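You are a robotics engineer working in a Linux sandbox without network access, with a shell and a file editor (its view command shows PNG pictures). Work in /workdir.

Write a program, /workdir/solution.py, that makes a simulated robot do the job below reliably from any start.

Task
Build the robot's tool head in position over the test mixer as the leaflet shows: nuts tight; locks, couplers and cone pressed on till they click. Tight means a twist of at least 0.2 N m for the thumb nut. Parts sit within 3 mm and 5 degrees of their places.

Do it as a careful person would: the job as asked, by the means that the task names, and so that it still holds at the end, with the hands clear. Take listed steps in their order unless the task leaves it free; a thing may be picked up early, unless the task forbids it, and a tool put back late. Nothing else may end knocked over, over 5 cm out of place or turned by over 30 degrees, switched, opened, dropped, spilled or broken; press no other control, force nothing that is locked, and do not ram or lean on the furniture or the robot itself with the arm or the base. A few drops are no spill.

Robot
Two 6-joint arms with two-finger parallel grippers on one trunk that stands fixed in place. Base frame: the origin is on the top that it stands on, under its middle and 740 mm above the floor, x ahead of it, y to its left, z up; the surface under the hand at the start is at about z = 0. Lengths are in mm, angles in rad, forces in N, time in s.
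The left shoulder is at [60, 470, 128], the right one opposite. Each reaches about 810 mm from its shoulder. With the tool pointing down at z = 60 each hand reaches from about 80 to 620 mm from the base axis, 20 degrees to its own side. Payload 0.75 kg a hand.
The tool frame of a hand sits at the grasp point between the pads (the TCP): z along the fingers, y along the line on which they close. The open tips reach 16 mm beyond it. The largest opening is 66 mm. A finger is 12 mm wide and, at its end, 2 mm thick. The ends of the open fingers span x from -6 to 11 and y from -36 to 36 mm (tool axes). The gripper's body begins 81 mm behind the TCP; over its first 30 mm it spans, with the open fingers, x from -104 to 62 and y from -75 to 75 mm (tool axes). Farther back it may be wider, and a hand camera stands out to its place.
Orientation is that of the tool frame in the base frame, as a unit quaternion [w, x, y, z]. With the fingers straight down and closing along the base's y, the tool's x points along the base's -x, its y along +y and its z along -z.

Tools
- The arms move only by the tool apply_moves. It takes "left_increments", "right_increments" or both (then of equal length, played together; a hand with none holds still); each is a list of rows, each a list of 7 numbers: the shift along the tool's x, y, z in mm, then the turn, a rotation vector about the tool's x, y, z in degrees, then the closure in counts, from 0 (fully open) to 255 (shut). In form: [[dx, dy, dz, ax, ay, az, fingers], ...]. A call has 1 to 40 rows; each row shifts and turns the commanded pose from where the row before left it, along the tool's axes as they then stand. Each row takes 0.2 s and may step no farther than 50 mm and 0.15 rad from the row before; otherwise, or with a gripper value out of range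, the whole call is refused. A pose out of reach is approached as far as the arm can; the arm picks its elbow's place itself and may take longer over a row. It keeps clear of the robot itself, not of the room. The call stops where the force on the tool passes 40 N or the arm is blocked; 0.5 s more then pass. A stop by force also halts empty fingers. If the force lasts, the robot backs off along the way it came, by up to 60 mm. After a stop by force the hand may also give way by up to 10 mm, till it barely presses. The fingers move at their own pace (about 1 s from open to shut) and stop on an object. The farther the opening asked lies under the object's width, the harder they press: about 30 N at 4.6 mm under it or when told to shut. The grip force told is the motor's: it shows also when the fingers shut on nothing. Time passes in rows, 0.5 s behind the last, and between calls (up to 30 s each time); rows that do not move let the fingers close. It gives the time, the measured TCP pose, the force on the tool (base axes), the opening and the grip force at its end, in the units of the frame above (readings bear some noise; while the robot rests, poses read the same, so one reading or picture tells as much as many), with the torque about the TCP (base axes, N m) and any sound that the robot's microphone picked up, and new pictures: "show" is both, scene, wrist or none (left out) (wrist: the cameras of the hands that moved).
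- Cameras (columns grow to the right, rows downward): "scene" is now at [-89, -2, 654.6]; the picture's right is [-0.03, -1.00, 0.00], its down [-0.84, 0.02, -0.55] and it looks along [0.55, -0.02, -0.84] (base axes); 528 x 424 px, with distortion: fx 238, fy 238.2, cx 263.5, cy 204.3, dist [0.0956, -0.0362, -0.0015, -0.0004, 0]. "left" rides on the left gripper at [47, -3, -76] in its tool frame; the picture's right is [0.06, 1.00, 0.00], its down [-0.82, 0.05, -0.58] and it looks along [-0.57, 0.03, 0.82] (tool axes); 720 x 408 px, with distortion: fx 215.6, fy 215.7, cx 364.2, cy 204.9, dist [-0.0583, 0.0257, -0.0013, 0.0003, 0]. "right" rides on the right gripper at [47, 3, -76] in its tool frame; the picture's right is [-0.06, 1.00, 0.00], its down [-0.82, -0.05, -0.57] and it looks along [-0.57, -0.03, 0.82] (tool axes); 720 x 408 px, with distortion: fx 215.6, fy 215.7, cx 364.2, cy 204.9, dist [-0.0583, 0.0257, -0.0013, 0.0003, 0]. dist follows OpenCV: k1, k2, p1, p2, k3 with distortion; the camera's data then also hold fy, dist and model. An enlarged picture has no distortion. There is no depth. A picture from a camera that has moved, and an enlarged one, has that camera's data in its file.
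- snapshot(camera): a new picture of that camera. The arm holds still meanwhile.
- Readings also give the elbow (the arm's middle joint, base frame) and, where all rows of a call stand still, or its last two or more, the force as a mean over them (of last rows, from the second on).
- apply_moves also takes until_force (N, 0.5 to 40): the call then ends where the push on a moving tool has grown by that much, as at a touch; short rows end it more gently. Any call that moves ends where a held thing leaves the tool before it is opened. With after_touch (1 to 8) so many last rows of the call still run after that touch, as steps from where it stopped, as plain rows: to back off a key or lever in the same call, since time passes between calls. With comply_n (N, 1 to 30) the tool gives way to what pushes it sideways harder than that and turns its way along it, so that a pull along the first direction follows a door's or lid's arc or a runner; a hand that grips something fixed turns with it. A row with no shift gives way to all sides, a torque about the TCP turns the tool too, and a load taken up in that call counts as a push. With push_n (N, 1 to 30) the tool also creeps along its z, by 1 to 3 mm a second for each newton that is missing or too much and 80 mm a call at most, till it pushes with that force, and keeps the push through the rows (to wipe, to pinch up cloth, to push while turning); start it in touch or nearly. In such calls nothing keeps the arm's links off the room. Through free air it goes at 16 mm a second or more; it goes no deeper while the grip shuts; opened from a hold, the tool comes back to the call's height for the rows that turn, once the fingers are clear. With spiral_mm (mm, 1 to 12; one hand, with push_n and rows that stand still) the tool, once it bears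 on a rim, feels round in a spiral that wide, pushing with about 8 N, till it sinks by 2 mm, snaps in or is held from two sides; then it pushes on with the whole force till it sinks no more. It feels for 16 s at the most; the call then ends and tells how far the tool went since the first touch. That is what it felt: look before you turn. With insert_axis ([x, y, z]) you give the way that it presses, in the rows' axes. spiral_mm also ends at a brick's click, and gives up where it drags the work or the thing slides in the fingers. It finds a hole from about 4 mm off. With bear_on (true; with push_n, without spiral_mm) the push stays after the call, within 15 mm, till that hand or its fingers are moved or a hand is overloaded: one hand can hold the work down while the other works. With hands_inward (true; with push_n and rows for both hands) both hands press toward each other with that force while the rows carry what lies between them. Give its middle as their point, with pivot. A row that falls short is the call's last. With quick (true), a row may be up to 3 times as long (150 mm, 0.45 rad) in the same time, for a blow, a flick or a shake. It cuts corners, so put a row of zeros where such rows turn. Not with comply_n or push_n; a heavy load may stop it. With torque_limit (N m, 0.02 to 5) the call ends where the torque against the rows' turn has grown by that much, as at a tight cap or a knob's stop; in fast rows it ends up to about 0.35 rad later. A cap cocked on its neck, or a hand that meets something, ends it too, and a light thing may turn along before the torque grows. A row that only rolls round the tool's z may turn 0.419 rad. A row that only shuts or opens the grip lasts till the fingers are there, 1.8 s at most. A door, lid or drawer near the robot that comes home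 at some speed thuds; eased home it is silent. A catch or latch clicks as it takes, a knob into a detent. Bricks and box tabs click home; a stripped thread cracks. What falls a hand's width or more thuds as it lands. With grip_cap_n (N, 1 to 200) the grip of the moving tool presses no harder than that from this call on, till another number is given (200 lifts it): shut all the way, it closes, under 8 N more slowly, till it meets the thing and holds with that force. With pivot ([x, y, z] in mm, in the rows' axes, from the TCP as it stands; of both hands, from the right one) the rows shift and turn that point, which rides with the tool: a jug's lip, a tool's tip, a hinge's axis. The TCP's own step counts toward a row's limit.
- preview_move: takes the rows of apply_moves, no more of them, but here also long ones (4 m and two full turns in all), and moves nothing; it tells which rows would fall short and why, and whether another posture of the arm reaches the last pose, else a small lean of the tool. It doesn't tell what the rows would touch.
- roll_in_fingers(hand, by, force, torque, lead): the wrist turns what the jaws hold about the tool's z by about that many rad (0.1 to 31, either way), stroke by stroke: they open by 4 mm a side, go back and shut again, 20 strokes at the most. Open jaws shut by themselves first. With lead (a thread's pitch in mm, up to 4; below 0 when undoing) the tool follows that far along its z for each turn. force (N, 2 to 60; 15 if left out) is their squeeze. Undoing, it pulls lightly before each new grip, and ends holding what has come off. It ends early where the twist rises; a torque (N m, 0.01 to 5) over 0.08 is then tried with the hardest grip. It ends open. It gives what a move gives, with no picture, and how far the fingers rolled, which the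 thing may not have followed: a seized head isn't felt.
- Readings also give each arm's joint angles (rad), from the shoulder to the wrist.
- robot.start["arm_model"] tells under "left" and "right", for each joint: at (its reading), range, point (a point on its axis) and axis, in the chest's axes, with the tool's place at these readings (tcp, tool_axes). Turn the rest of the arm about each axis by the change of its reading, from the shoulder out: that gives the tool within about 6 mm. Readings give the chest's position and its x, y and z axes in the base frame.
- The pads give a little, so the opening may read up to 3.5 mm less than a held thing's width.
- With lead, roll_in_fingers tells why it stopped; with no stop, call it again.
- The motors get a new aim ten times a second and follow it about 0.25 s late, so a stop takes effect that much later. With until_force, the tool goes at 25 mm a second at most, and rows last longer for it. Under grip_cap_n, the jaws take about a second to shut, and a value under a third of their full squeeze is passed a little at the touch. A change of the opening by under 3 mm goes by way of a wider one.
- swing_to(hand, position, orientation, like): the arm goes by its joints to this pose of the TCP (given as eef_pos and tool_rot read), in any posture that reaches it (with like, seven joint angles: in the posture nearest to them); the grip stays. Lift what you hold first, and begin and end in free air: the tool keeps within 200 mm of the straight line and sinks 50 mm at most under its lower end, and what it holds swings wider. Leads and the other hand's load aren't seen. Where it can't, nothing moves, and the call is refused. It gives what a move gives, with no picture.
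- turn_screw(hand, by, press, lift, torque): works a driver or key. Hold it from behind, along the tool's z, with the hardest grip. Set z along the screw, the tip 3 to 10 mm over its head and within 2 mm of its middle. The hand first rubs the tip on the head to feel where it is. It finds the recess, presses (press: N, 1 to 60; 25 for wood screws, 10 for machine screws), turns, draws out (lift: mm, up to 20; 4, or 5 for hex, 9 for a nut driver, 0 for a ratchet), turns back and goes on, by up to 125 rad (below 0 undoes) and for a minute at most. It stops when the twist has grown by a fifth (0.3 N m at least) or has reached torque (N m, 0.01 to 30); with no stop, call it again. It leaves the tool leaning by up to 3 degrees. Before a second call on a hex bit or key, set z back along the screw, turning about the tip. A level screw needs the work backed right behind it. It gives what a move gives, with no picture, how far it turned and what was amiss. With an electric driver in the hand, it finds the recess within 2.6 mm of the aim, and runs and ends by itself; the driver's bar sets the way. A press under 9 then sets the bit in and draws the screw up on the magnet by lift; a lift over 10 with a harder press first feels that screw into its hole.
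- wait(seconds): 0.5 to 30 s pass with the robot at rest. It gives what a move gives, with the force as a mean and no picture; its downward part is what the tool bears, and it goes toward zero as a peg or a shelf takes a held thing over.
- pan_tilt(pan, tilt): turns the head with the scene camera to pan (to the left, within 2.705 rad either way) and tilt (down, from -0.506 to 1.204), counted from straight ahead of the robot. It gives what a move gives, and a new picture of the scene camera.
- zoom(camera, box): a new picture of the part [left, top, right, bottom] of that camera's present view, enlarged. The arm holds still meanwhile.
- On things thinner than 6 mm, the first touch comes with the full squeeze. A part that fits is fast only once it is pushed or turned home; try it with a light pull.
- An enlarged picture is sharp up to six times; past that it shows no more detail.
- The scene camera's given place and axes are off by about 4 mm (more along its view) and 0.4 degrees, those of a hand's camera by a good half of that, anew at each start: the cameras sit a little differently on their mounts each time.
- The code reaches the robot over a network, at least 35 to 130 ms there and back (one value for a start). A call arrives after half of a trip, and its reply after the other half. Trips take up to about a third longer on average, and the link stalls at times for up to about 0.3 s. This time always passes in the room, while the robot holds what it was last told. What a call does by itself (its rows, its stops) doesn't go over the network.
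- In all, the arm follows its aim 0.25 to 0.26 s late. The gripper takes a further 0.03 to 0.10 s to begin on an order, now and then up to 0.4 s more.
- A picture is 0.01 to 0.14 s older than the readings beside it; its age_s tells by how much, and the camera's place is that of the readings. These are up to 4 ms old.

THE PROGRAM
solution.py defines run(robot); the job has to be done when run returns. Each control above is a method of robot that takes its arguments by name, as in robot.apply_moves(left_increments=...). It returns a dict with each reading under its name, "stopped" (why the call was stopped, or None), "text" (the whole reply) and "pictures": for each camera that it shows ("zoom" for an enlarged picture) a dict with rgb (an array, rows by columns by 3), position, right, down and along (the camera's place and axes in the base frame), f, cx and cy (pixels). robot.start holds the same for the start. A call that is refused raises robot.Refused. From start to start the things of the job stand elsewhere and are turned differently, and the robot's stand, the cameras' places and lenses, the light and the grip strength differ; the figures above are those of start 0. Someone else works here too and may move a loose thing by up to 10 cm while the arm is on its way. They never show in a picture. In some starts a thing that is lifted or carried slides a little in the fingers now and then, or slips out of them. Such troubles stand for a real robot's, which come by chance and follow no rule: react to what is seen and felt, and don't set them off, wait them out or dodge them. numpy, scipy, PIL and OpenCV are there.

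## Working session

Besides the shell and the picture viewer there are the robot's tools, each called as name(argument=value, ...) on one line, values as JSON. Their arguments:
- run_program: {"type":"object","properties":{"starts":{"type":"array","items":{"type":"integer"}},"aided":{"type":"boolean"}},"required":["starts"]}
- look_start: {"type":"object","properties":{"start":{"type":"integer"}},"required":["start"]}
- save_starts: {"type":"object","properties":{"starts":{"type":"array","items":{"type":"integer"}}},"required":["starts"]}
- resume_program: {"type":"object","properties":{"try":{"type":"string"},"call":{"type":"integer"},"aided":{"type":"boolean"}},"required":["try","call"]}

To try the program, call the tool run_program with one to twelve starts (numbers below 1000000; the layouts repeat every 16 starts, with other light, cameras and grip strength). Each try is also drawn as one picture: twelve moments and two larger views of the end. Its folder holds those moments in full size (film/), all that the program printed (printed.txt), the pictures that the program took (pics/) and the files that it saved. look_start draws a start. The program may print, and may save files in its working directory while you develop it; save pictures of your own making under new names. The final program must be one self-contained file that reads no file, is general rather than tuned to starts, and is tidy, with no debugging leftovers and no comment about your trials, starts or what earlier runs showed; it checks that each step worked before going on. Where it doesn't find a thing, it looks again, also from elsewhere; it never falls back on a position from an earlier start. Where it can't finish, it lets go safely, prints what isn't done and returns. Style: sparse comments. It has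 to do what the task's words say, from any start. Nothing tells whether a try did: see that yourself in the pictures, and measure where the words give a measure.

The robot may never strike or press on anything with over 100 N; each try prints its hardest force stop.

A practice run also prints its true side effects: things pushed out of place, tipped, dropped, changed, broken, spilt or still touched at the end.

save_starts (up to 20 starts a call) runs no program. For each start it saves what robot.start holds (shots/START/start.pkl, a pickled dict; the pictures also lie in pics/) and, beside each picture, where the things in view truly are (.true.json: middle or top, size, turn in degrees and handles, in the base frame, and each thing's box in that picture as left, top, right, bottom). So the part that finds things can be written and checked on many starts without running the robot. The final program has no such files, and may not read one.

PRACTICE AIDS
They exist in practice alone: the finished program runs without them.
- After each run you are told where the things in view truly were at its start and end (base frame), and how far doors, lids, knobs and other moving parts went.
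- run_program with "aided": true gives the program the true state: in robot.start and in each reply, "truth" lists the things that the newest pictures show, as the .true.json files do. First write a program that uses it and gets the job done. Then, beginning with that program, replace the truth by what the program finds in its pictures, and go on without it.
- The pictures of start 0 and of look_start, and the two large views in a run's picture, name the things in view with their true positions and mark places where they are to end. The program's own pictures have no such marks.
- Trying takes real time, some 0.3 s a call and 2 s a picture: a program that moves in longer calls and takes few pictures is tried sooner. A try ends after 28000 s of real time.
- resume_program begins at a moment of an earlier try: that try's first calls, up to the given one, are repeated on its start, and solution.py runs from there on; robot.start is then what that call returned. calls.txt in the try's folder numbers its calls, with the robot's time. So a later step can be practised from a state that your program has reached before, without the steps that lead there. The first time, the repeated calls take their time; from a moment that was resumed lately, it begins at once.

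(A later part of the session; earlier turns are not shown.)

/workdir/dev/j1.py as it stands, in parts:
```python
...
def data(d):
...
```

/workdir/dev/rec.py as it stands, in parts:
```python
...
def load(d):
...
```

```bash
cd /workdir && for r in runs/00[2-9]*; do echo $r $(ls $r/pics | grep -c png) $(ls $r/*.png | xargs -n1 basename | head -5); done; grep "fit#" runs/016_start0/dev.txt | tail -14 | cut -c1-200; grep "fit#" runs/019_start0/dev.txt | tail -24 | cut -c1-200
```

```text
runs/002_start1 3
runs/003_start0 13 film.png
runs/004_start0 16 film.png
runs/005_start0 20 film.png
runs/006_start0 9 film.png
runs/007_start0 38 film.png
runs/008_start0 91 film.png
runs/008_start16 91 film.png
runs/009_start0 72 film.png
runs/009_start16 72 film.png
[204]   fit#62 held 0.85 26 x [-1.6 -0.   1.9  0.  -6.6  0. ] sd [0.8 0.3 1.8 0.4 1.7 0.5]
[204]   fit#63 dock 0.77 284 x [ 0.3 -0.1  0.1  0.  -0.  -0. ] sd [0.3 0.3 0.5 0.2 0.2 0.1]
[206]   fit#64 held 0.95 30 x [ 0.3 -0.  -1.   0.   0.5  0. ] sd [1.  0.1 0.8 0.4 6.3 0.5]
[206]   fit#65 dock 0.81 205 x [-0.3 -0.   0.1  0.1 -0.  -0. ] sd [0.2 0.1 0.5 0.1 0.1 0.1]
[224]   fit#66 dock 0.77 232 x [ 0.3  0.3  0.2  0.1 -0.1 -0. ] sd [0.2 0.2 0.5 0.1 0.1 0.1]
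[224]   fit#67 check 0.83 47 x [ 0.2 -0.2 -0.1 -0.1 -0.2 -0. ] sd [0.3 0.2 1.4 0.8 0.9 1. ]
[228]   fit#68 gripper body 0.79 141 x [-0.2  0.4 -0.3  0.1 -0.  -0.1] sd [0.2 0.4 0.5 0.2 0.3 0.3]
[230]   fit#69 gripper body 0.86 254 x [ 0.1 -0.8 -0.3  0.  -0.  -0.2] sd [0.1 0.3 0.3 0.2 0.2 0.2]
[237]   fit#70 held 0.78 208 x [-0.2 -0.1 -0.  -0.   0.   0.1] sd [0.2 0.1 0.3 0.3 0.3 0.2]
[237]   fit#71 dock 0.79 95 x [ 0.5  0.4 -0.4  0.  -0.1  0. ] sd [0.4 0.4 0.6 0.2 0.2 0.2]
[239]   fit#72 held 0.79 208 x [-0.  -0.1 -0.  -0.  -0.1  0.1] sd [0.2 0.1 0.3 0.3 0.3 0.2]
[239]   fit#73 dock 0.74 85 x [ 0.4  0.8  0.1  0.1 -0.   0. ] sd [0.4 0.4 0.5 0.2 0.2 0.2]
[258]   fit#74 dock 0.68 71 x [-0.   0.1 -0.2  0.   0.  -0.1] sd [0.4 0.6 0.6 0.2 0.2 0.1]
[258]   fit#75 check 0.81 163 x [-0.3  0.4 -0.6 -0.1 -0.2  0.1] sd [0.3 0.4 0.5 0.5 0.7 0.3]
[203]   fit#70 dock 0.87 272 x [-0.  -0.2 -0.   0.  -0.  -0. ] sd [0.2 0.2 0.4 0.1 0.1 0.1]
[203]   fit#71 check dock lock 0.77 48 x [-0.2 -0.3  0.7  0.1 -0.2 -0. ] sd [0.3 0.3 1.3 0.8 0.8 1. ]
[207]   fit#72 gripper body 0.19 165 x [ 1.6 -0.3  0.  -0.  -0.  -0. ] sd [0.4 0.9 0.7 0.2 0.3 0.4]
[215]   fit#73 gripper body 0.80 144 x [ 0.2  2.1 -0.5  0.1 -0.  -0.1] sd [0.2 0.4 0.5 0.2 0.3 0.3]
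[217]   fit#74 gripper body 0.87 269 x [ 0.4 -0.7 -0.5 -0.  -0.  -0.1] sd [0.1 0.3 0.3 0.2 0.3 0.2]
[224]   fit#75 held gripper body 0.80 222 x [-1.8 -0.1  0.5  0.  -0.1  0.1] sd [0.1 0.1 0.2 0.3 0.3 0.2]
[224]   fit#76 dock 0.89 99 x [ 0.  -0.1 -0.1 -0.   0.   0. ] sd [0.4 0.4 0.5 0.2 0.2 0.2]
[226]   fit#77 held gripper body 0.80 222 x [-0.  -0.1 -0.   0.  -0.   0.1] sd [0.1 0.1 0.2 0.3 0.3 0.2]
[226]   fit#78 dock 0.87 75 x [ 0.1  0.9 -0.3  0.1  0.1  0. ] sd [0.4 0.4 0.5 0.2 0.2 0.2]
[237]   fit#79 held gripper body 0.81 227 x [ 0.   0.  -0.  -0.   3.  -0.1] sd [0.1 0.1 0.2 0.3 0.3 0.2]
[237]   fit#80 dock 0.84 92 x [ 1.1 -0.6 -0.4 -0.  -0.1  0.1] sd [0.4 0.4 0.5 0.2 0.2 0.2]
[239]   fit#81 held gripper body 0.80 226 x [-0.  -0.  -0.1  0.  -0.  -0. ] sd [0.1 0.1 0.2 0.3 0.3 0.2]
[239]   fit#82 dock 0.86 62 x [ 0.1  0.5 -0.   0.   0.   0. ] sd [0.4 0.5 0.5 0.2 0.2 0.2]
[247]   fit#83 held gripper body 0.60 228 x [-0.6  0.  -0.  -0.   0.7 -0.2] sd [0.2 0.2 0.3 0.4 0.5 0.2]
[247]   fit#84 dock 0.84 79 x [-0.   0.4 -0.1  0.1 -0.   0. ] sd [0.4 0.4 0.5 0.2 0.2 0.2]
[249]   fit#85 held gripper body 0.69 229 x [ 0.2 -0.   0.   0.   0.6  0. ] sd [0.2 0.2 0.2 0.3 0.4 0.2]
[249]   fit#86 dock 0.68 59 x [ 0.   0.1 -0.  -0.   0.   0. ] sd [0.4 0.6 0.5 0.2 0.2 0.2]
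[256]   fit#87 held gripper body 0.82 231 x [ 0.4  0.1 -0.   0.   2.7  0.1] sd [0.1 0.1 0.2 0.3 0.2 0.2]
[259]   fit#88 dock 0.30 87 x [-0.3  0.1 -0.   0.   0.  -0. ] sd [0.5 0.6 0.6 0.2 0.2 0.2]
[259]   fit#89 check gripper body 0.34 92 x [ 0.   0.  -0.5 -0.1  0.1  0.1] sd [0.5 0.6 1.5 0.9 0.8 0.7]
[264]   fit#90 finger sensor 0.79 50 x [ 0.1 -0.8  0.  -0.   0.   0. ] sd [0.2 0.2 0.5 0.2 0.2 0.2]
[266]   fit#91 finger sensor 0.71 122 x [ 0.3  0.3  0.1 -0.   0.  -0. ] sd [0.2 0.1 0.4 0.2 0.2 0.2]
[272]   fit#92 held finger sensor 0.79 41 x [-0.2 -0.2  0.   0.1 -0.1  0. ] sd [0.2 0.2 0.4 0.3 0.6 0.5]
[272]   fit#93 dock 0.32 391 x [-0.2  0.   0.1  0.   0.1  0. ] sd [0.4 0.4 0.6 0.2 0.2 0.2]ls: cannot access 'runs/002_start1/*.png': No such file or directory
basename: missing operand
Try 'basename --help' for more information.
```

```bash
cd /workdir && cat dev/mont.py; python3 dev/mont.py dev/m.png 2 1 runs/019_start0/fits/074.jpg runs/019_start0/fits/075.jpg runs/019_start0/fits/078.jpg runs/019_start0/fits/087.jpg; ls runs/003_start0/pics runs/004_start0/pics | grep png | tr '\n' ' '
```

```text
import sys
from PIL import Image, ImageDraw
def mont(files,out,cols=2,scale=1.0):
    ims=[Image.open(f).convert('RGB') for f in files]
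    ims=[i.resize((int(i.width*scale),int(i.height*scale)),Image.LANCZOS) for i in ims]
    w=max(i.width for i in ims);h=max(i.height for i in ims)
    rows=(len(ims)+cols-1)//cols
    M=Image.new('RGB',(w*cols,h*rows))
    for k,i in enumerate(ims):
        M.paste(i,(k%cols*w,k//cols*h))
        ImageDraw.Draw(M).text((k%cols*w+3,k//cols*h+3),files[k].split('/')[-1],fill=(0,255,0))
    M.save(out)
if __name__=='__main__':
    mont(sys.argv[4:],sys.argv[1],int(sys.argv[2]),float(sys.argv[3]))
000_left.png 000_right.png 000_scene.png 001_left.png 001_right.png 001_scene.png 002_scene.png 003_zoom.png 004_scene.png 005_zoom.png 006_zoom.png 007_zoom.png 008_zoom.png 000_left.png 000_right.png 000_scene.png 002_right.png 003_zoom.png 004_zoom.png 005_zoom.png 006_zoom.png 007_zoom.png 008_zoom.png 009_zoom.png 010_zoom.png 011_zoom.png 012_zoom.png 013_zoom.png 014_zoom.png 
```

View /workdir/dev/m.png

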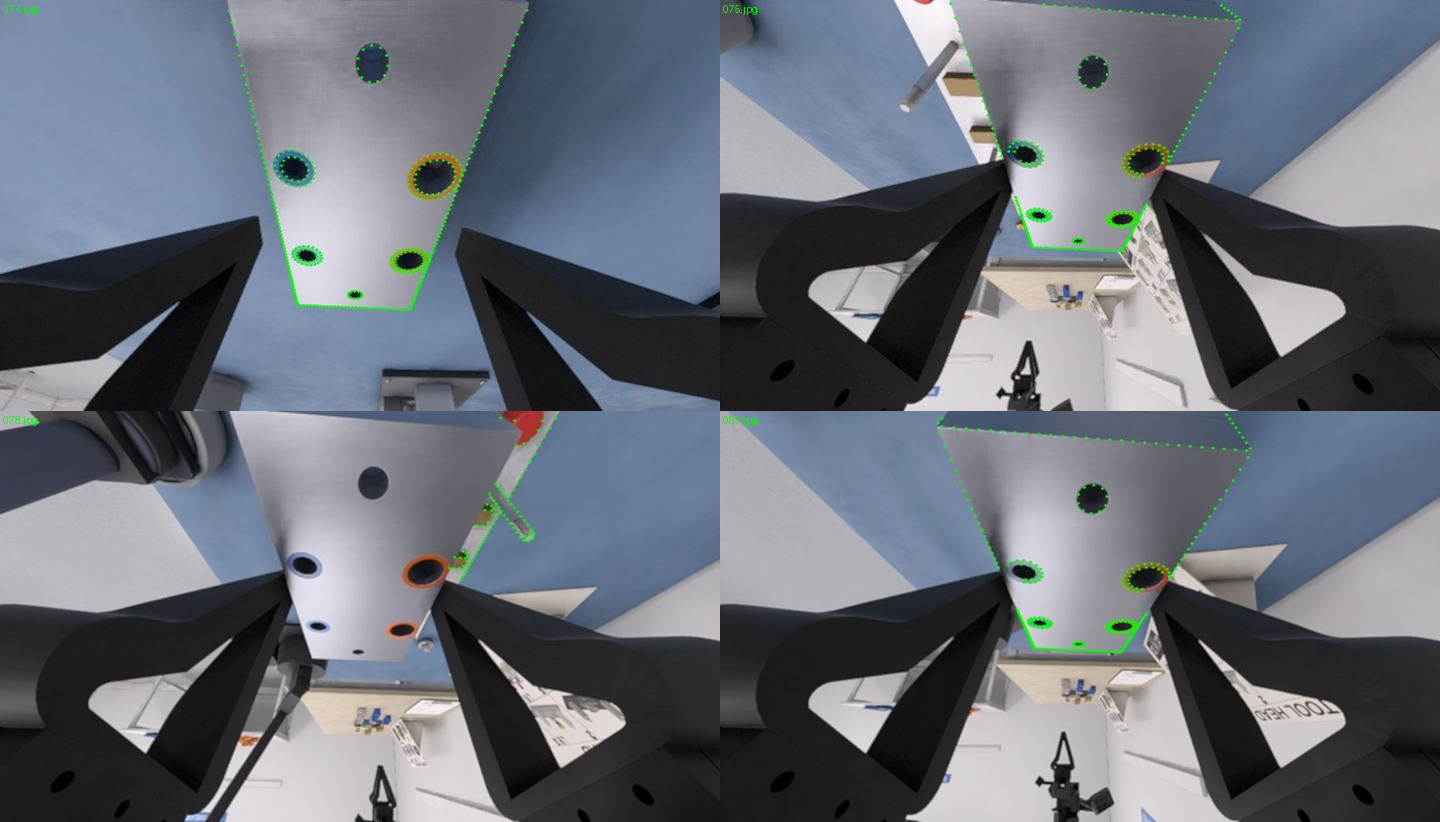

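```bash
cd /workdir && awk -F'[][]' '$2>=218 && $2<=275' runs/019_start0/dev.txt | grep -v "plan\|slid\|cand" | sed 's/  */ /g; s/\[ /[/g; s/ \]/]/g; s/dq \[[^]]*\] lead \[[^]]*\]//' | cut -c1-330
```

```text
[218] went l [207.9 316.5 59.3] miss [-0.6 0.5 0.5] [-0. -0. -0.]  F [2.1 -0.8 6.2] w 65.30
[219] went l [207.9 316.5 39.3] miss [0.5 0.2 0.1] [0.1 -0.2 0.3]  F [1.8 0.7 7.2] w 65.30
[220] ## gripped gripper body 59.70
[220] off [-0.3 -0. 0.1 0. -0.1 0.]
[221] went l [208.2 316.8 45.3] miss [-1.3 1.2 -0.6] [0.1 0.2 -0.3]  F [-0.2 -1.3 -14.] w 59.70
[222] went l [206.9 317.9 89.7] miss [-1.3 1.7 -0.9] [0.2 -0.2 -0.4]  F [0.4 -2.8 -13.] w 59.70
[223] went l [377.3 -1.5 239.3] miss [0.3 -2.1 -9.4] [-1.9 -1.3 -0.4]  F [-13.9 20.6 -13.6] w 59.70
[224] fit#75 held gripper body 0.80 222 x [-1.8 -0.1 0.5 0. -0.1 0.1] sd [0.1 0.1 0.2 0.3 0.3 0.2]
[224] fit#76 dock 0.89 99 x [0. -0.1 -0.1 -0. 0. 0.] sd [0.4 0.4 0.5 0.2 0.2 0.2]
[225] went l [197.3 -1.7 239.3] miss [-0.7 -0.5 -6.5] [1. 0.1 -0.2]  F [7.9 -18.2 3.4] w 59.70
[226] fit#77 held gripper body 0.80 222 x [-0. -0.1 -0. 0. -0. 0.1] sd [0.1 0.1 0.2 0.3 0.3 0.2]
[226] fit#78 dock 0.87 75 x [0.1 0.9 -0.3 0.1 0.1 0.] sd [0.4 0.4 0.5 0.2 0.2 0.2]
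[227] went l [287.3 -43.9 239.3] miss [-0.2 -1.6 -8.4] [0.9 0.3 -0.4]  F [-11.8 22.2 -15.9] w 59.70
[228] went l [287.5 -42.1 223.1] miss [0.6 -1.1 -7.2] [0.7 0.2 -0.]  F [12.8 -26.2 5.1] w 59.70
[229] went l [287.5 -42.1 223.1] miss [-0.1 -1.4 -4.8] [0.3 0.2 -0.]  F [11.9 -25.9 6.1] w 59.70
[230] went l [287.5 -42.1 223.1] miss [0.1 -0.9 -0.2] [0. 0. 0.1]  F [7.8 -15.6 0.1] w 59.70
[231] went l [287.5 -42.1 223.1] miss [-0.6 0.3 -0.7] [0. 0.2 0.1]  F [11.6 -23.9 5.5] w 59.70
[232] went l [287.5 -42.1 213.4] miss [-0.8 0.8 6.] [-0.6 -0.2 0.3]  F [10.7 -22.5 8.1] w 59.70
[232] ## lowered gripper body [-0.7 0.6 76.2]
[233] REPLY the left tool went since the first touch: [2.3, -3.8, -16.7] / stopped in row 2 (left hand): it sank and bears again, or is held from two sides; the commanded pose is now the measured one
[233] ## felt gripper body [1.9 -4.9 59.9]
[234] went l [287.5 -42.1 227.1] miss [-0.4 -0.3 5.3] [-0.9 -0.1 0.2]  F [-10.6 23.1 -14.8] w 59.70
[236] went l [377.3 0.6 239.1] miss [1.6 -0.1 -3.2] [-2.7 -1.3 0.]  F [16.4 -22. 6.2] w 59.70
[237] fit#79 held gripper body 0.81 227 x [0. 0. -0. -0. 3. -0.1] sd [0.1 0.1 0.2 0.3 0.3 0.2]
[237] fit#80 dock 0.84 92 x [1.1 -0.6 -0.4 -0. -0.1 0.1] sd [0.4 0.4 0.5 0.2 0.2 0.2]
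[238] went l [197.3 -0.2 239.1] miss [0.1 -0.4 -1.7] [-0.1 -0.1 0.1]  F [7.3 -19.9 2.6] w 59.70
[239] fit#81 held gripper body 0.80 226 x [-0. -0. -0.1 0. -0. -0.] sd [0.1 0.1 0.2 0.3 0.3 0.2]
[239] fit#82 dock 0.86 62 x [0.1 0.5 -0. 0. 0. 0.] sd [0.4 0.5 0.5 0.2 0.2 0.2]
[240] went l [287.5 -42.1 239.1] miss [0.3 0.2 -8.4] [0.6 0.6 0.2]  F [-11.1 22.3 -15.8] w 59.70
[241] went l [287.5 -41.5 222.9] miss [-0.1 -0.3 -1.3] [0.5 0.3 0.1]  F [11.6 -23.7 4.8] w 59.70
[242] went l [287.5 -41.5 212.6] miss [-0.7 0.3 7.] [-0.8 -0.2 0.1]  F [10.6 -22.4 5.7] w 59.70
[242] ## lowered gripper body [-0.6 -0.1 76.7]
[243] REPLY the left tool went since the first touch: [0.0, -0.4, -17.3] / stopped in row 2 (left hand): it sank and bears again, or is held from two sides; the commanded pose is now the measured one
[243] ## felt gripper body [-0.3 -1.4 59.6]
[244] went l [287.5 -41.5 226.9] miss [0.3 -0.2 6.8] [-1.2 -0.4 -0.2]  F [-10.4 20.5 -14.2] w 59.70
[246] went l [377.4 0.2 238.9] miss [0.9 -0.7 -6.9] [0.2 0.3 -0.2]  F [-16.4 19.7 -15.9] w 59.70
[247] fit#83 held gripper body 0.60 228 x [-0.6 0. -0. -0. 0.7 -0.2] sd [0.2 0.2 0.3 0.4 0.5 0.2]
[247] fit#84 dock 0.84 79 x [-0. 0.4 -0.1 0.1 -0. 0.] sd [0.4 0.4 0.5 0.2 0.2 0.2]
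[248] went l [197.4 -0.3 238.9] miss [0.3 1.1 -0.6] [0.2 0.2 -0.1]  F [6.7 -17.3 3.1] w 59.70
[249] fit#85 held gripper body 0.69 229 x [0.2 -0. 0. 0. 0.6 0.] sd [0.2 0.2 0.2 0.3 0.4 0.2]
[249] fit#86 dock 0.68 59 x [0. 0.1 -0. -0. 0. 0.] sd [0.4 0.6 0.5 0.2 0.2 0.2]
[250] went l [287.5 -41.5 238.9] miss [-0. -0.5 -4.4] [0.1 0.4 0.1]  F [-11.8 20.4 -14.3] w 59.70
[251] went l [287.5 -40.9 222.7] miss [-0.2 0.1 -1.] [0.4 0.1 0.]  F [10.8 -23.8 4.1] w 59.70
[252] went l [287.5 -40.9 212.7] miss [-0.8 0.6 6.5] [-0.3 -0.1 0.1]  F [10.2 -20. 6.1] w 59.70
[252] ## lowered gripper body [-0.8 0.5 76.6]
[253] REPLY the left tool went since the first touch: [2.1, -3.7, -16.2] / stopped in row 2 (left hand): it sank and bears again, or is held from two sides; the commanded pose is now the measured one
[253] ## felt gripper body [1.3 -4.4 60.1]
[254] went l [287.5 -40.9 226.7] miss [0.4 0.2 10.6] [-1.3 -0.7 -0.2]  F [-10.4 20.3 -13.4] w 59.70
[255] went l [287.8 -40.4 237.7] miss [1. -0.7 0.6] [-0.3 -0.2 0.1]  F [-0.6 3.7 -6.5] w 59.70
[256] fit#87 held gripper body 0.82 231 x [0.4 0.1 -0. 0. 2.7 0.1] sd [0.1 0.1 0.2 0.3 0.2 0.2]
[256] ## before release [1.8 2. 95.3] 1.61
[258] went l [288.6 -42.2 264.] miss [-0.4 1.2 16.5] [-1.9 -1.1 0.1]  F [-9.5 20.4 -12.6] w 66.10
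[259] fit#88 dock 0.30 87 x [-0.3 0.1 -0. 0. 0. -0.] sd [0.5 0.6 0.6 0.2 0.2 0.2]
[259] fit#89 check gripper body 0.34 92 x [0. 0. -0.5 -0.1 0.1 0.1] sd [0.5 0.6 1.5 0.9 0.8 0.7]
[259] ## STATE 5 call 259
[259] ## carry finger sensor right 0.02 [322.1 -229.1 6.] [309.1 -65.5 124.] lean 0.00 yaw 45.00 60.05
[261] went l [270. 560. 290.] miss [0.4 0.7 1.] [0.1 -0.6 -0.]  F [-6. -2.4 -9.3] w 66.10
[262] went r [324.2 -227. 105.] miss [1.3 1.6 0.4] [0.1 -0.3 -0.1]  F [-5. -5. 0.1] w 29.20
[264] fit#90 finger sensor 0.79 50 x [0.1 -0.8 0. -0. 0. 0.] sd [0.2 0.2 0.5 0.2 0.2 0.2]
[265] went r [324.3 -227.8 62.] miss [0.9 -0.2 1.] [0.2 -0.3 0.]  F [0.4 0.8 5.2] w 25.00
[266] fit#91 finger sensor 0.71 122 x [0.3 0.3 0.1 -0. 0. -0.] sd [0.2 0.1 0.4 0.2 0.2 0.2]
[267] went r [324.6 -227.5 43.] miss [0.1 0.5 0.6] [0.2 -0.2 0.1]  F [2.7 0.1 5.8] w 25.00
[268] ## gripped finger sensor 13.30
[268] off [-0. -0. 0.1 -0. 0.1 0.]
[269] went r [324.3 -227.4 63.1] miss [0.5 -0.1 0.1] [-0.2 0.1 -0.]  F [-0.5 0. -8.7] w 13.30
[270] went r [324.8 -227.4 108.3] miss [0. -0.4 0.6] [-0.1 -0. -0.]  F [0.1 -0.4 -8.8] w 13.30
[271] REPLY heard: pop, pop
[271] went r [310.6 -62.9 195.1] miss [41.2 -32.3 2.7] [-1.5 -2.2 -4.6]  F [29.7 -5.8 6.8] w 13.20
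[272] fit#92 held finger sensor 0.79 41 x [-0.2 -0.2 0. 0.1 -0.1 0.] sd [0.2 0.2 0.4 0.3 0.6 0.5]
[272] fit#93 dock 0.32 391 x [-0.2 0. 0.1 0. 0.1 0.] sd [0.4 0.4 0.6 0.2 0.2 0.2]
```

```bash
cd /workdir && cat dev/j1.py dev/rec.py; python3 - <<'E'
import sys; sys.path.insert(0,'dev')
import rec
L=rec.load('runs/019_start0')
print(L[233][0],L[233][1]); print(L[233][2]['text']); print(L[233][2].keys())
E
```

```text
import sys,time; sys.path[:0]=['dev','src']
import rec
from h_job import *
np.set_printoptions(linewidth=220,suppress=True,precision=1)
class R: pass
def data(d):
    L=rec.load(d); r=R(); r.start=L[0][2]; r.start['pictures']={c:dict(p,rgb=np.zeros((408,720,3),np.uint8)) for c,p in r.start['pictures'].items()}
    arms={s:Arm(r,s) for s in('left','right')}; cmd={}; out=[]; last={}
    for n,(name,kw,rep) in enumerate(L):
        if name=='swing_to':
            w,x,y,z=kw['orientation']; cmd[kw['hand']]=pose(kw['position'],Rotation.from_quat([x,y,z,w]).as_matrix()); a=arms[kw['hand']]; a.note(rep)
        elif name=='apply_moves':
            h='left' if 'left_increments' in kw else 'right'; a=arms[h]; q0=a.q; path=[a.joints(cmd[h])]
            for row in kw[h+'_increments']:
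                cmd[h]=cmd[h]@twist(np.r_[row[:3],np.radians(row[3:6])]); path.append(a.joints(cmd[h]))
            a.note(rep); F=a.links(a.q); 
            out.append(dict(n=n,h=h,q0=q0,q=a.q,path=np.array(path),jr=np.array(rep[h+'_joint angles'] if h+'_joint angles' in rep else rep[h+'_joint_angles']),F=np.array(F),tcp=a.read[:3,3],w=a.opening,shoulder=a.shoulder,stopped=rep['stopped']))
    return out
if __name__=='__main__':
    D=data(sys.argv[1])
    from PIL import Image,ImageDraw
    W,H=500,300; im=Image.new('RGB',(W*3,H*4),'white'); dr=ImageDraw.Draw(im)
    for hi,h in enumerate(('right','left')):
      for j in range(6):
        ox,oy=(j%3)*W,(j//3+2*hi)*H; rng=(-15,15) if j not in(1,2) else ((-60,10) if j==1 else(-30,15))
        dr.rectangle([ox,oy,ox+W,oy+H],outline='black'); dr.text((ox+5,oy+5),f'{h} j{j+1} {rng} x=reach 100..620',fill='black')
        for v in range(-60,20,5):
            if rng[0]<v<rng[1]: y=oy+H-(v-rng[0])/(rng[1]-rng[0])*H; dr.line([ox,y,ox+W,y],fill=(220,220,220) if v else (120,120,120))
        for d in D:
            if d['h']!=h: continue
            lead=(d['path'][-1,j]-d['q'][j])*1e3; mv=(d['q'][j]-d['q0'][j])*1e3
            k=np.diff(d['path'][:,j]); k=k[np.abs(k)>1e-4]
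            if not len(k) or abs(mv)<2: continue
            if j in(1,2): x=norm((d['F'][3][:3,3]-d['F'][j][:3,3])[:2])+(200 if j==2 else 0)
            else: x=norm(d['tcp'][:2]-d['shoulder'][:2])
            X=ox+(x-100)/520*W; Y=oy+H-(np.clip(lead,*rng)-rng[0])/(rng[1]-rng[0])*H; r=2 if abs(k[-1])<0.004 else 4
            dr.ellipse([X-r,Y-r,X+r,Y+r],outline='red' if k[-1]>0 else 'blue')
    im.save('dev/m.png')
    for d in D[95:99]: print(d['n'],d['q']*1e3,d['jr']*1e3)
"""Development recorder: logs every call of the robot with its reply."""
import pickle, time
class Rec:
    def __init__(s,robot,start=None):
        s._r=robot; s.start=start or robot.start; s.Refused=robot.Refused; s.n=0
        s.f=open('log.pkl','wb'); s.put('start',{},s.start)
    def put(s,name,kw,r):
        r=dict(r)
        r['pictures']={c:{k:v for k,v in p.items() if k!='rgb'} for c,p in (r.get('pictures') or {}).items()}
        pickle.dump((name,kw,r),s.f); s.f.flush()
    def note(s,tag,**kw):
        pickle.dump(('note',dict(kw,tag=tag),{}),s.f); s.f.flush()
    def __getattr__(s,name):
        fn=getattr(s._r,name)
        def call(**kw):
            r=fn(**kw); s.n+=1; s.put(name,kw,r); return r
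        return call
def load(d):
    import glob, numpy as np
    from PIL import Image
    out=[]
    with open(d+'/log.pkl','rb') as f:
        while True:
            try: out.append(pickle.load(f))
            except EOFError: break
    files=sorted(glob.glob(d+'/pics/*.png'),key=lambda p:(int(p.split('/')[-1].split('_')[0]),p))
    groups={}
    for p in files: groups.setdefault(int(p.split('/')[-1].split('_')[0]),{})[p.split('_')[-1][:-4]]=p
    it=iter(groups.values())
    for name,kw,r in out:
        if r.get('pictures'):
            g=next(it,None)
            if g is None: break
            for c,p in r['pictures'].items(): p['file']=g[c]
    return out
def rgb(p):
    import numpy as np
    from PIL import Image
    return dict(p,rgb=np.array(Image.open(p['file']).convert('RGB')))
apply_moves {'left_increments': [[0.0, 0.0, 2.842170943040401e-14, 1.1267288014108557e-17, -2.3759527571906326e-15, -1.508628608011658e-16, 255], [0.0, 0.0, 2.842170943040401e-14, 1.1267288014108557e-17, -2.3759527571906326e-15, -1.508628608011658e-16, 255]], 'push_n': 6, 'spiral_mm': 3, 'insert_axis': [0.3301160867327308, -0.05759660984763307, 0.9421815110764636]}
clock: 414.4
left_eef_pos: [291.3, -49.6, 203.8]
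left_tool_rot: [0.157, 0.701, 0.687, -0.11]
left_wrist_force: [-1.6, 1.0, -0.8]
left_mean force: [4.4, -10.84, 7.05]
left_wrist_torque: [-0.01, -0.12, 0.0]
left_gripper_width: 59.7
left_finger_force: 30.2
left_joint angles: [1.114, 0.508, 0.0, 0.97, 0.112, 1.295, -0.487]
left_elbow: [146.0, 292.6, 361.8]
right_eef_pos: [273.8, -566.7, 291.9]
right_tool_rot: [0.007, 0.006, 1.0, 0.004]
right_wrist_force: [-1.8, 1.3, -1.5]
right_mean force: [-0.67, 0.32, -0.08]
right_wrist_torque: [-0.06, -0.07, -0.02]
right_gripper_width: 29.2
right_finger_force: 0.0
right_joint angles: [-0.436, -0.393, 0.0, 1.751, 0.014, 1.777, -0.422]
right_elbow: [8.5, -447.0, 427.6]
left joints allow a turn about the tool's z of: [2.443, -3.491]
the left tool went since the first touch: [2.3, -3.8, -16.7]
chest position: [-0.1, 0.1, 127.9]
chest axes: [[1.0, 0.0, 0.0], [0.0, 1.0, 0.0], [0.0, 0.0, 1.0]]
head pan, tilt: [0.0, 1.0]
stopped in row 2 (left hand): it sank and bears again, or is held from two sides; the commanded pose is now the measured one
dict_keys(['stopped', 'text', 'clock', 'left_eef_pos', 'left_tool_rot', 'left_wrist_force', 'left_mean force', 'left_wrist_torque', 'left_gripper_width', 'left_finger_force', 'left_joint angles', 'left_elbow', 'right_eef_pos', 'right_tool_rot', 'right_wrist_force', 'right_mean force', 'right_wrist_torque', 'right_gripper_width', 'right_finger_force', 'right_joint angles', 'right_elbow', "left joints allow a turn about the tool's z of", 'the left tool went since the first touch', 'chest position', 'chest axes', 'head pan, tilt', 'stopped in row 2 (left hand)', 'pictures'])
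```

```bash
cd /workdir && cat > dev/j2.py <<'E'
import sys; sys.path[:0]=['dev','src']
from j1 import *
D=[]
for r in sys.argv[1:]:
    try: D+=data('runs/'+r)
    except Exception as e: print(r,e)
def kind(w): return 'plate' if 50<w<52.5 else 'body' if 59<w<60.5 else 'vial' if 33<w<34 else 'none'
for j,ax in ((1,1),(2,1),(4,1),(0,2),(3,2),(5,2)):
    rows=[]
    for d in D:
        lead=(d['path'][-1,j]-d['q'][j])*1e3; mv=(d['q'][j]-d['q0'][j])*1e3
        k=np.diff(d['path'][:,j]); k=k[np.abs(k)>1e-4]
        if not len(k) or abs(mv)<15 or d['stopped'] or np.sign(k[-1])!=np.sign(mv): continue
        F=d['F']; lever=np.cross(F[j][:3,ax],d['tcp']-F[j][:3,3])[2]
        wl=np.cross(F[j][:3,ax],F[4][:3,3]-F[j][:3,3])[2]
        rows.append((kind(d['w']),np.sign(k[-1]),lever,wl,lead,abs(k[-1])))
    for s in (-1,1):
        R0=[r for r in rows if r[0]=='none' and r[1]==s]
        A=np.array([(1,r[3]/1000) for r in R0]); b=np.array([r[4] for r in R0])
        w=np.ones(len(b))
        for _ in range(6):
            c=np.linalg.lstsq(A*w[:,None],b*w,rcond=None)[0]; w=1/np.sqrt(1+((A@c-b)/3)**2)
        print('j',j,'dir',s,'n',len(b),'c',c,'mad',np.median(abs(A@c-b)).round(1),end=' | ')
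        for K in('vial','plate','body'):
            R1=[r for r in rows if r[0]==K and r[1]==s]
            if R1:
                e=np.array([r[4]-c@(1,r[3]/1000) for r in R1]); l=np.array([r[2] for r in R1])
                print(K,len(e),'res %.1f lever %.0f'%(np.median(e),np.median(l)),end='; ')
        print()
E
python3 dev/j2.py 015_start0 015_start1 016_start0 019_start0 019_start1 021_start0
```

```text
j 1 dir -1 n 43 c [-7.8 77.7] mad 2.3 | vial 1 res 3.8 lever -387; plate 15 res -9.4 lever -446; body 18 res -9.0 lever -500; 
j 1 dir 1 n 92 c [10.8 31.5] mad 2.2 | vial 1 res -1.3 lever -572; plate 8 res -4.3 lever -491; body 10 res -8.9 lever -567; 
j 2 dir -1 n 75 c [ 23.  134.5] mad 3.1 | vial 3 res 3.2 lever -316; plate 11 res -4.7 lever -277; body 12 res -6.7 lever -350; 
j 2 dir 1 n 114 c [11.6 39. ] mad 1.7 | vial 4 res -7.4 lever -336; plate 19 res 0.1 lever -298; body 22 res 8.7 lever -362; 
j 4 dir -1 n 124 c [-3.9  0. ] mad 3.4 | vial 5 res 2.4 lever -37; plate 19 res -1.4 lever 0; body 22 res -12.6 lever -62; 
j 4 dir 1 n 62 c [3.8 0. ] mad 3.0 | vial 3 res -5.0 lever -35; plate 19 res -0.6 lever 1; body 14 res -1.9 lever -60; 
j 0 dir -1 n 54 c [-3.3  0. ] mad 1.6 | plate 11 res -0.7 lever 0; body 8 res 0.8 lever 0; 
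j 0 dir 1 n 52 c [2.5 0. ] mad 1.5 | vial 1 res 0.9 lever 0; plate 3 res -1.5 lever 0; body 7 res -0.7 lever 0; 
j 3 dir -1 n 23 c [-6.2  0. ] mad 1.7 | body 8 res 1.8 lever -21; 
j 3 dir 1 n 25 c [0.7 0. ] mad 1.4 | vial 1 res -2.3 lever 15; body 14 res -3.6 lever -30; 
j 5 dir -1 n 40 c [-2.8  0. ] mad 2.4 | vial 1 res -2.9 lever 0; plate 10 res -1.2 lever 0; body 12 res -0.9 lever -0; 
j 5 dir 1 n 64 c [2.7 0. ] mad 2.9 | plate 3 res -0.5 lever -0; body 9 res -0.4 lever 0; 
```

```bash
cd /workdir && for r in 018_start0 019_start0 019_start1 020_start0 021_start0; do echo == $r; grep -B2 -A7 "went since" runs/$r/dev.txt | grep "went\|since" | sed 's/  */ /g; s/\[ /[/g; s/ \]/]/g; s/\] \[[^]]*\] dq/] dq/; s/stopped in.*//' | cut -c1-220; done | head -60
```

```text
== 018_start0
== 019_start0
[126] went r [287.3 -19.2 153.9] miss [0.1 0.8 13.4] dq [1.2 -16.8 -16.8 -1.5 11.8 -1.2] lead [0.7 -4.2 1.8 2.7 0.4 -7.1] F [4.6 9.3 24.1] w 26.90
[127] REPLY the right tool went since the first touch: [-1.1, -1.2, -45.5] / 
[128] went r [285.9 -19.7 122.3] miss [0.4 1. 2.2] dq [0.6 -0.2 -7. -1.3 3.3 1.] lead [-0. -4.1 -17.3 -0.1 5.4 -3.1] F [-6. -10.2 -5.8] w 26.90
[131] went r [286.4 -18.5 145.9] miss [1.8 0.1 13.7] dq [-1.8 -24.7 -4.6 -3.2 -1.1 -1.6] lead [-2.8 -51. -17.3 -1.3 5.4 -3.1] F [-0.5 -0.3 -7.1] w 39.10
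[232] went l [287.5 -42.1 213.4] miss [-0.8 0.8 6.] dq [-0.8 -12.5 3.3 0.7 -2. -6.4] lead [3.7 -57.7 4.9 -5.3 -11.9 3.5] F [10.7 -22.5 8.1] w 59.70
[233] REPLY the left tool went since the first touch: [2.3, -3.8, -16.7] / 
[234] went l [287.5 -42.1 227.1] miss [-0.4 -0.3 5.3] dq [0.9 -10.8 4.1 -4.9 -8. -2.6] lead [-0.3 -5.1 -7.4 -5.3 -6.9 -0.5] F [-10.6 23.1 -14.8] w 59.70
[236] went l [377.3 0.6 239.1] miss [1.6 -0.1 -3.2] dq [5.1 1.2 9.4 -8.1 -6. 4.1] lead [4.2 -57.9 4.9 -9.8 -11.9 3.5] F [16.4 -22. 6.2] w 59.70
[238] went l [197.3 -0.2 239.1] miss [0.1 -0.4 -1.7] dq [-1.3 -1.1 7.1 1.3 -7.9 -1.9] lead [-1.3 -51.7 1.7 -3.7 -10.7 -1.4] F [7.3 -19.9 2.6] w 59.70
[242] went l [287.5 -41.5 212.6] miss [-0.7 0.3 7.] dq [-0.1 -13.2 2.2 -2.3 -4. -2.4] lead [3.2 -60.5 2.7 -7.7 -9.1 4.2] F [10.6 -22.4 5.7] w 59.70
[243] REPLY the left tool went since the first touch: [0.0, -0.4, -17.3] / 
[244] went l [287.5 -41.5 226.9] miss [0.3 -0.2 6.8] dq [2.3 -15.1 8. -6.2 -13.8 7.] lead [3.2 -6.2 -10.9 -3.2 -4.1 0.2] F [-10.4 20.5 -14.2] w 59.70
[246] went l [377.4 0.2 238.9] miss [0.9 -0.7 -6.9] dq [1.4 9.7 4.6 -2.8 -2.8 4.5] lead [3.2 -6.4 -10.9 -7.7 -4.1 4.2] F [-16.4 19.7 -15.9] w 59.70
[248] went l [197.4 -0.3 238.9] miss [0.3 1.1 -0.6] dq [2.9 -0.2 1.3 -3.9 3.4 4.7] lead [-1.6 -54. 2.7 -2.7 -8.5 -0.7] F [6.7 -17.3 3.1] w 59.70
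[252] went l [287.5 -40.9 212.7] miss [-0.8 0.6 6.5] dq [-0.9 -6.8 -9.3 0.7 9.3 -4.6] lead [2.3 -62. 5.1 -5.9 -9.4 2.9] F [10.2 -20. 6.1] w 59.70
[253] REPLY the left tool went since the first touch: [2.1, -3.7, -16.2] / 
[254] went l [287.5 -40.9 226.7] miss [0.4 0.2 10.6] dq [1.6 -17. -1. -2.3 -7.1 6.6] lead [-2.2 -10.3 -16. -1.4 -4.4 -1.1] F [-10.4 20.3 -13.4] w 59.70
[255] went l [287.8 -40.4 237.7] miss [1. -0.7 0.6] dq [0.1 -0.2 -0.3 1.8 -5.5 -0.9] lead [-2.2 -10.2 -16. -1.4 -4.4 -1.1] F [-0.6 3.7 -6.5] w 59.70
[258] went l [288.6 -42.2 264.] miss [-0.4 1.2 16.5] dq [-0.4 -24.8 -5. 2.2 -8.2 -0.9] lead [0.1 -10.2 -16. -1.4 -4.4 -1.1] F [-9.5 20.4 -12.6] w 66.10
== 019_start1
== 020_start0
== 021_start0grep: runs/018_start0/dev.txt: No such file or directory
grep: runs/020_start0/dev.txt: No such file or directory
```

```bash
cd /workdir && python3 - <<'E'
import sys,glob,re,collections; sys.path.insert(0,'dev')
import rec
C=collections.Counter()
for d in glob.glob('runs/*/log.pkl'):
    for name,kw,r in rec.load(d[:-8]):
        if 'text' not in r: continue
        ls=[l for l in r['text'].split('\n') if l and not re.match(r'(left|right)_|clock|chest|head|picture|(left|right) joints allow|stops so far',l)]
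        for l in ls: C[(name,re.sub(r'-?\d+\.?\d*','N',l)[:260],bool(r.get('stopped')))]+=1
for k,v in C.most_common(30): print(v,k)
E
grep -B6 -A2 "left the" runs/019_start1/dev.txt | sed 's/  */ /g; s/\[ /[/g; s/ \]/]/g; s/dq \[[^]]*\] lead \[[^]]*\]//' | cut -c1-250; tail -4 runs/019_start1/calls.txt | cut -c1-200
```

```text
536 ('zoom', 'N times; it has an f, cx and cy of its own', False)
42 ('snapshot', 'taken', False)
20 ('apply_moves', 'right hand out of reach, approached as far as the arm can: row N (row N: joint N at its end (N is at the shoulder); short by N mm and N rad)', False)
6 ('apply_moves', 'right hand out of reach, approached as far as the arm can: row N (row N: joint N, N at its end (N is at the shoulder); short by N mm and N rad)', False)
5 ('apply_moves', 'left hand out of reach, approached as far as the arm can: row N (row N: the arm is stretched; short by N mm and N rad)', False)
4 ('apply_moves', 'right hand out of reach, approached as far as the arm can: row N (row N: the arm is stretched; short by N mm and N rad)', False)
4 ('apply_moves', 'stopped in row N (left hand): the force on the tool passed its limit at N N (the readings are from after the stop) (hand on the other arm); the commanded pose is now the measured one', True)
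4 ('apply_moves', 'heard: snap', False)
3 ('apply_moves', 'left hand out of reach, approached as far as the arm can: row N (row N: joint N at its end (N is at the shoulder); short by N mm and N rad)', False)
3 ('apply_moves', 'the left tool went since the first touch: [N, N, N]', True)
3 ('apply_moves', 'stopped in row N (left hand): it sank and bears again, or is held from two sides; the commanded pose is now the measured one', True)
1 ('apply_moves', 'left hand out of reach, approached as far as the arm can: row N (row N: the arm would meet the other arm; short by N mm and N rad)', True)
1 ('apply_moves', 'stopped in row N (right hand): the force on the tool passed its limit at N N (the readings are from after the stop) (hand on the other arm); the commanded pose is now the measured one', True)
1 ('apply_moves', 'stopped in row N (left hand): the arm was blocked (hand on the other arm); the commanded pose is now the measured one', True)
1 ('apply_moves', 'heard: thud', True)
1 ('apply_moves', 'stopped in row N (right hand): the held thing left the tool; the commanded pose is now the measured one', True)
1 ('apply_moves', 'the right tool went since the first touch: [N, N, N]', True)
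1 ('apply_moves', 'stopped in row N (right hand): it sank and bears again, or is held from two sides; the commanded pose is now the measured one', True)
1 ('apply_moves', 'heard: pop, pop', False)
1 ('apply_moves', 'heard: thud, thud', False)
1 ('apply_moves', 'stopped in row N (left hand): the held thing left the tool; the commanded pose is now the measured one', True)
[98] went r [159.1 7.6 24.9] miss [-0.3 -0. -2.5] [-0.4 0.1 -0.]  F [-1.2 -0.9 -9.1] w 51.60
[99] went r [158.8 7.6 67.4] miss [-0.4 -0.6 -4.] [-0.5 0.2 -0.]  F [0.7 1.3 -10.1] w 51.60
[100] went r [205.8 -138. 155.5] miss [0.8 0.1 0.6] [-0.1 -0.3 0.]  F [4.7 12.1 -1.3] w 51.60
[101] slid 0.91 [-0.5 -0.2 0.2 0.2 0.1 -0.1] snug 0.89
[101] fit#29 held carrier plate 0.89 265 x [-0.1 -0.2 0. 0.1 0. -0.1] sd [0.3 0.1 0.3 0.2 0.3 0.1]
[101] fit#30 dock 0.84 193 x [0.6 -0.8 0.2 -0.1 -0.1 -0.1] sd [0.4 0.2 0.5 0.2 0.2 0.2]
[102] REPLY heard: thud / stopped in row 11 (right hand): the held thing left the tool; the commanded pose is now the measured one
99 198.7 s apply_moves
100 201.8 s apply_moves
101 201.9 s zoom
102 205.0 s apply_moves
```

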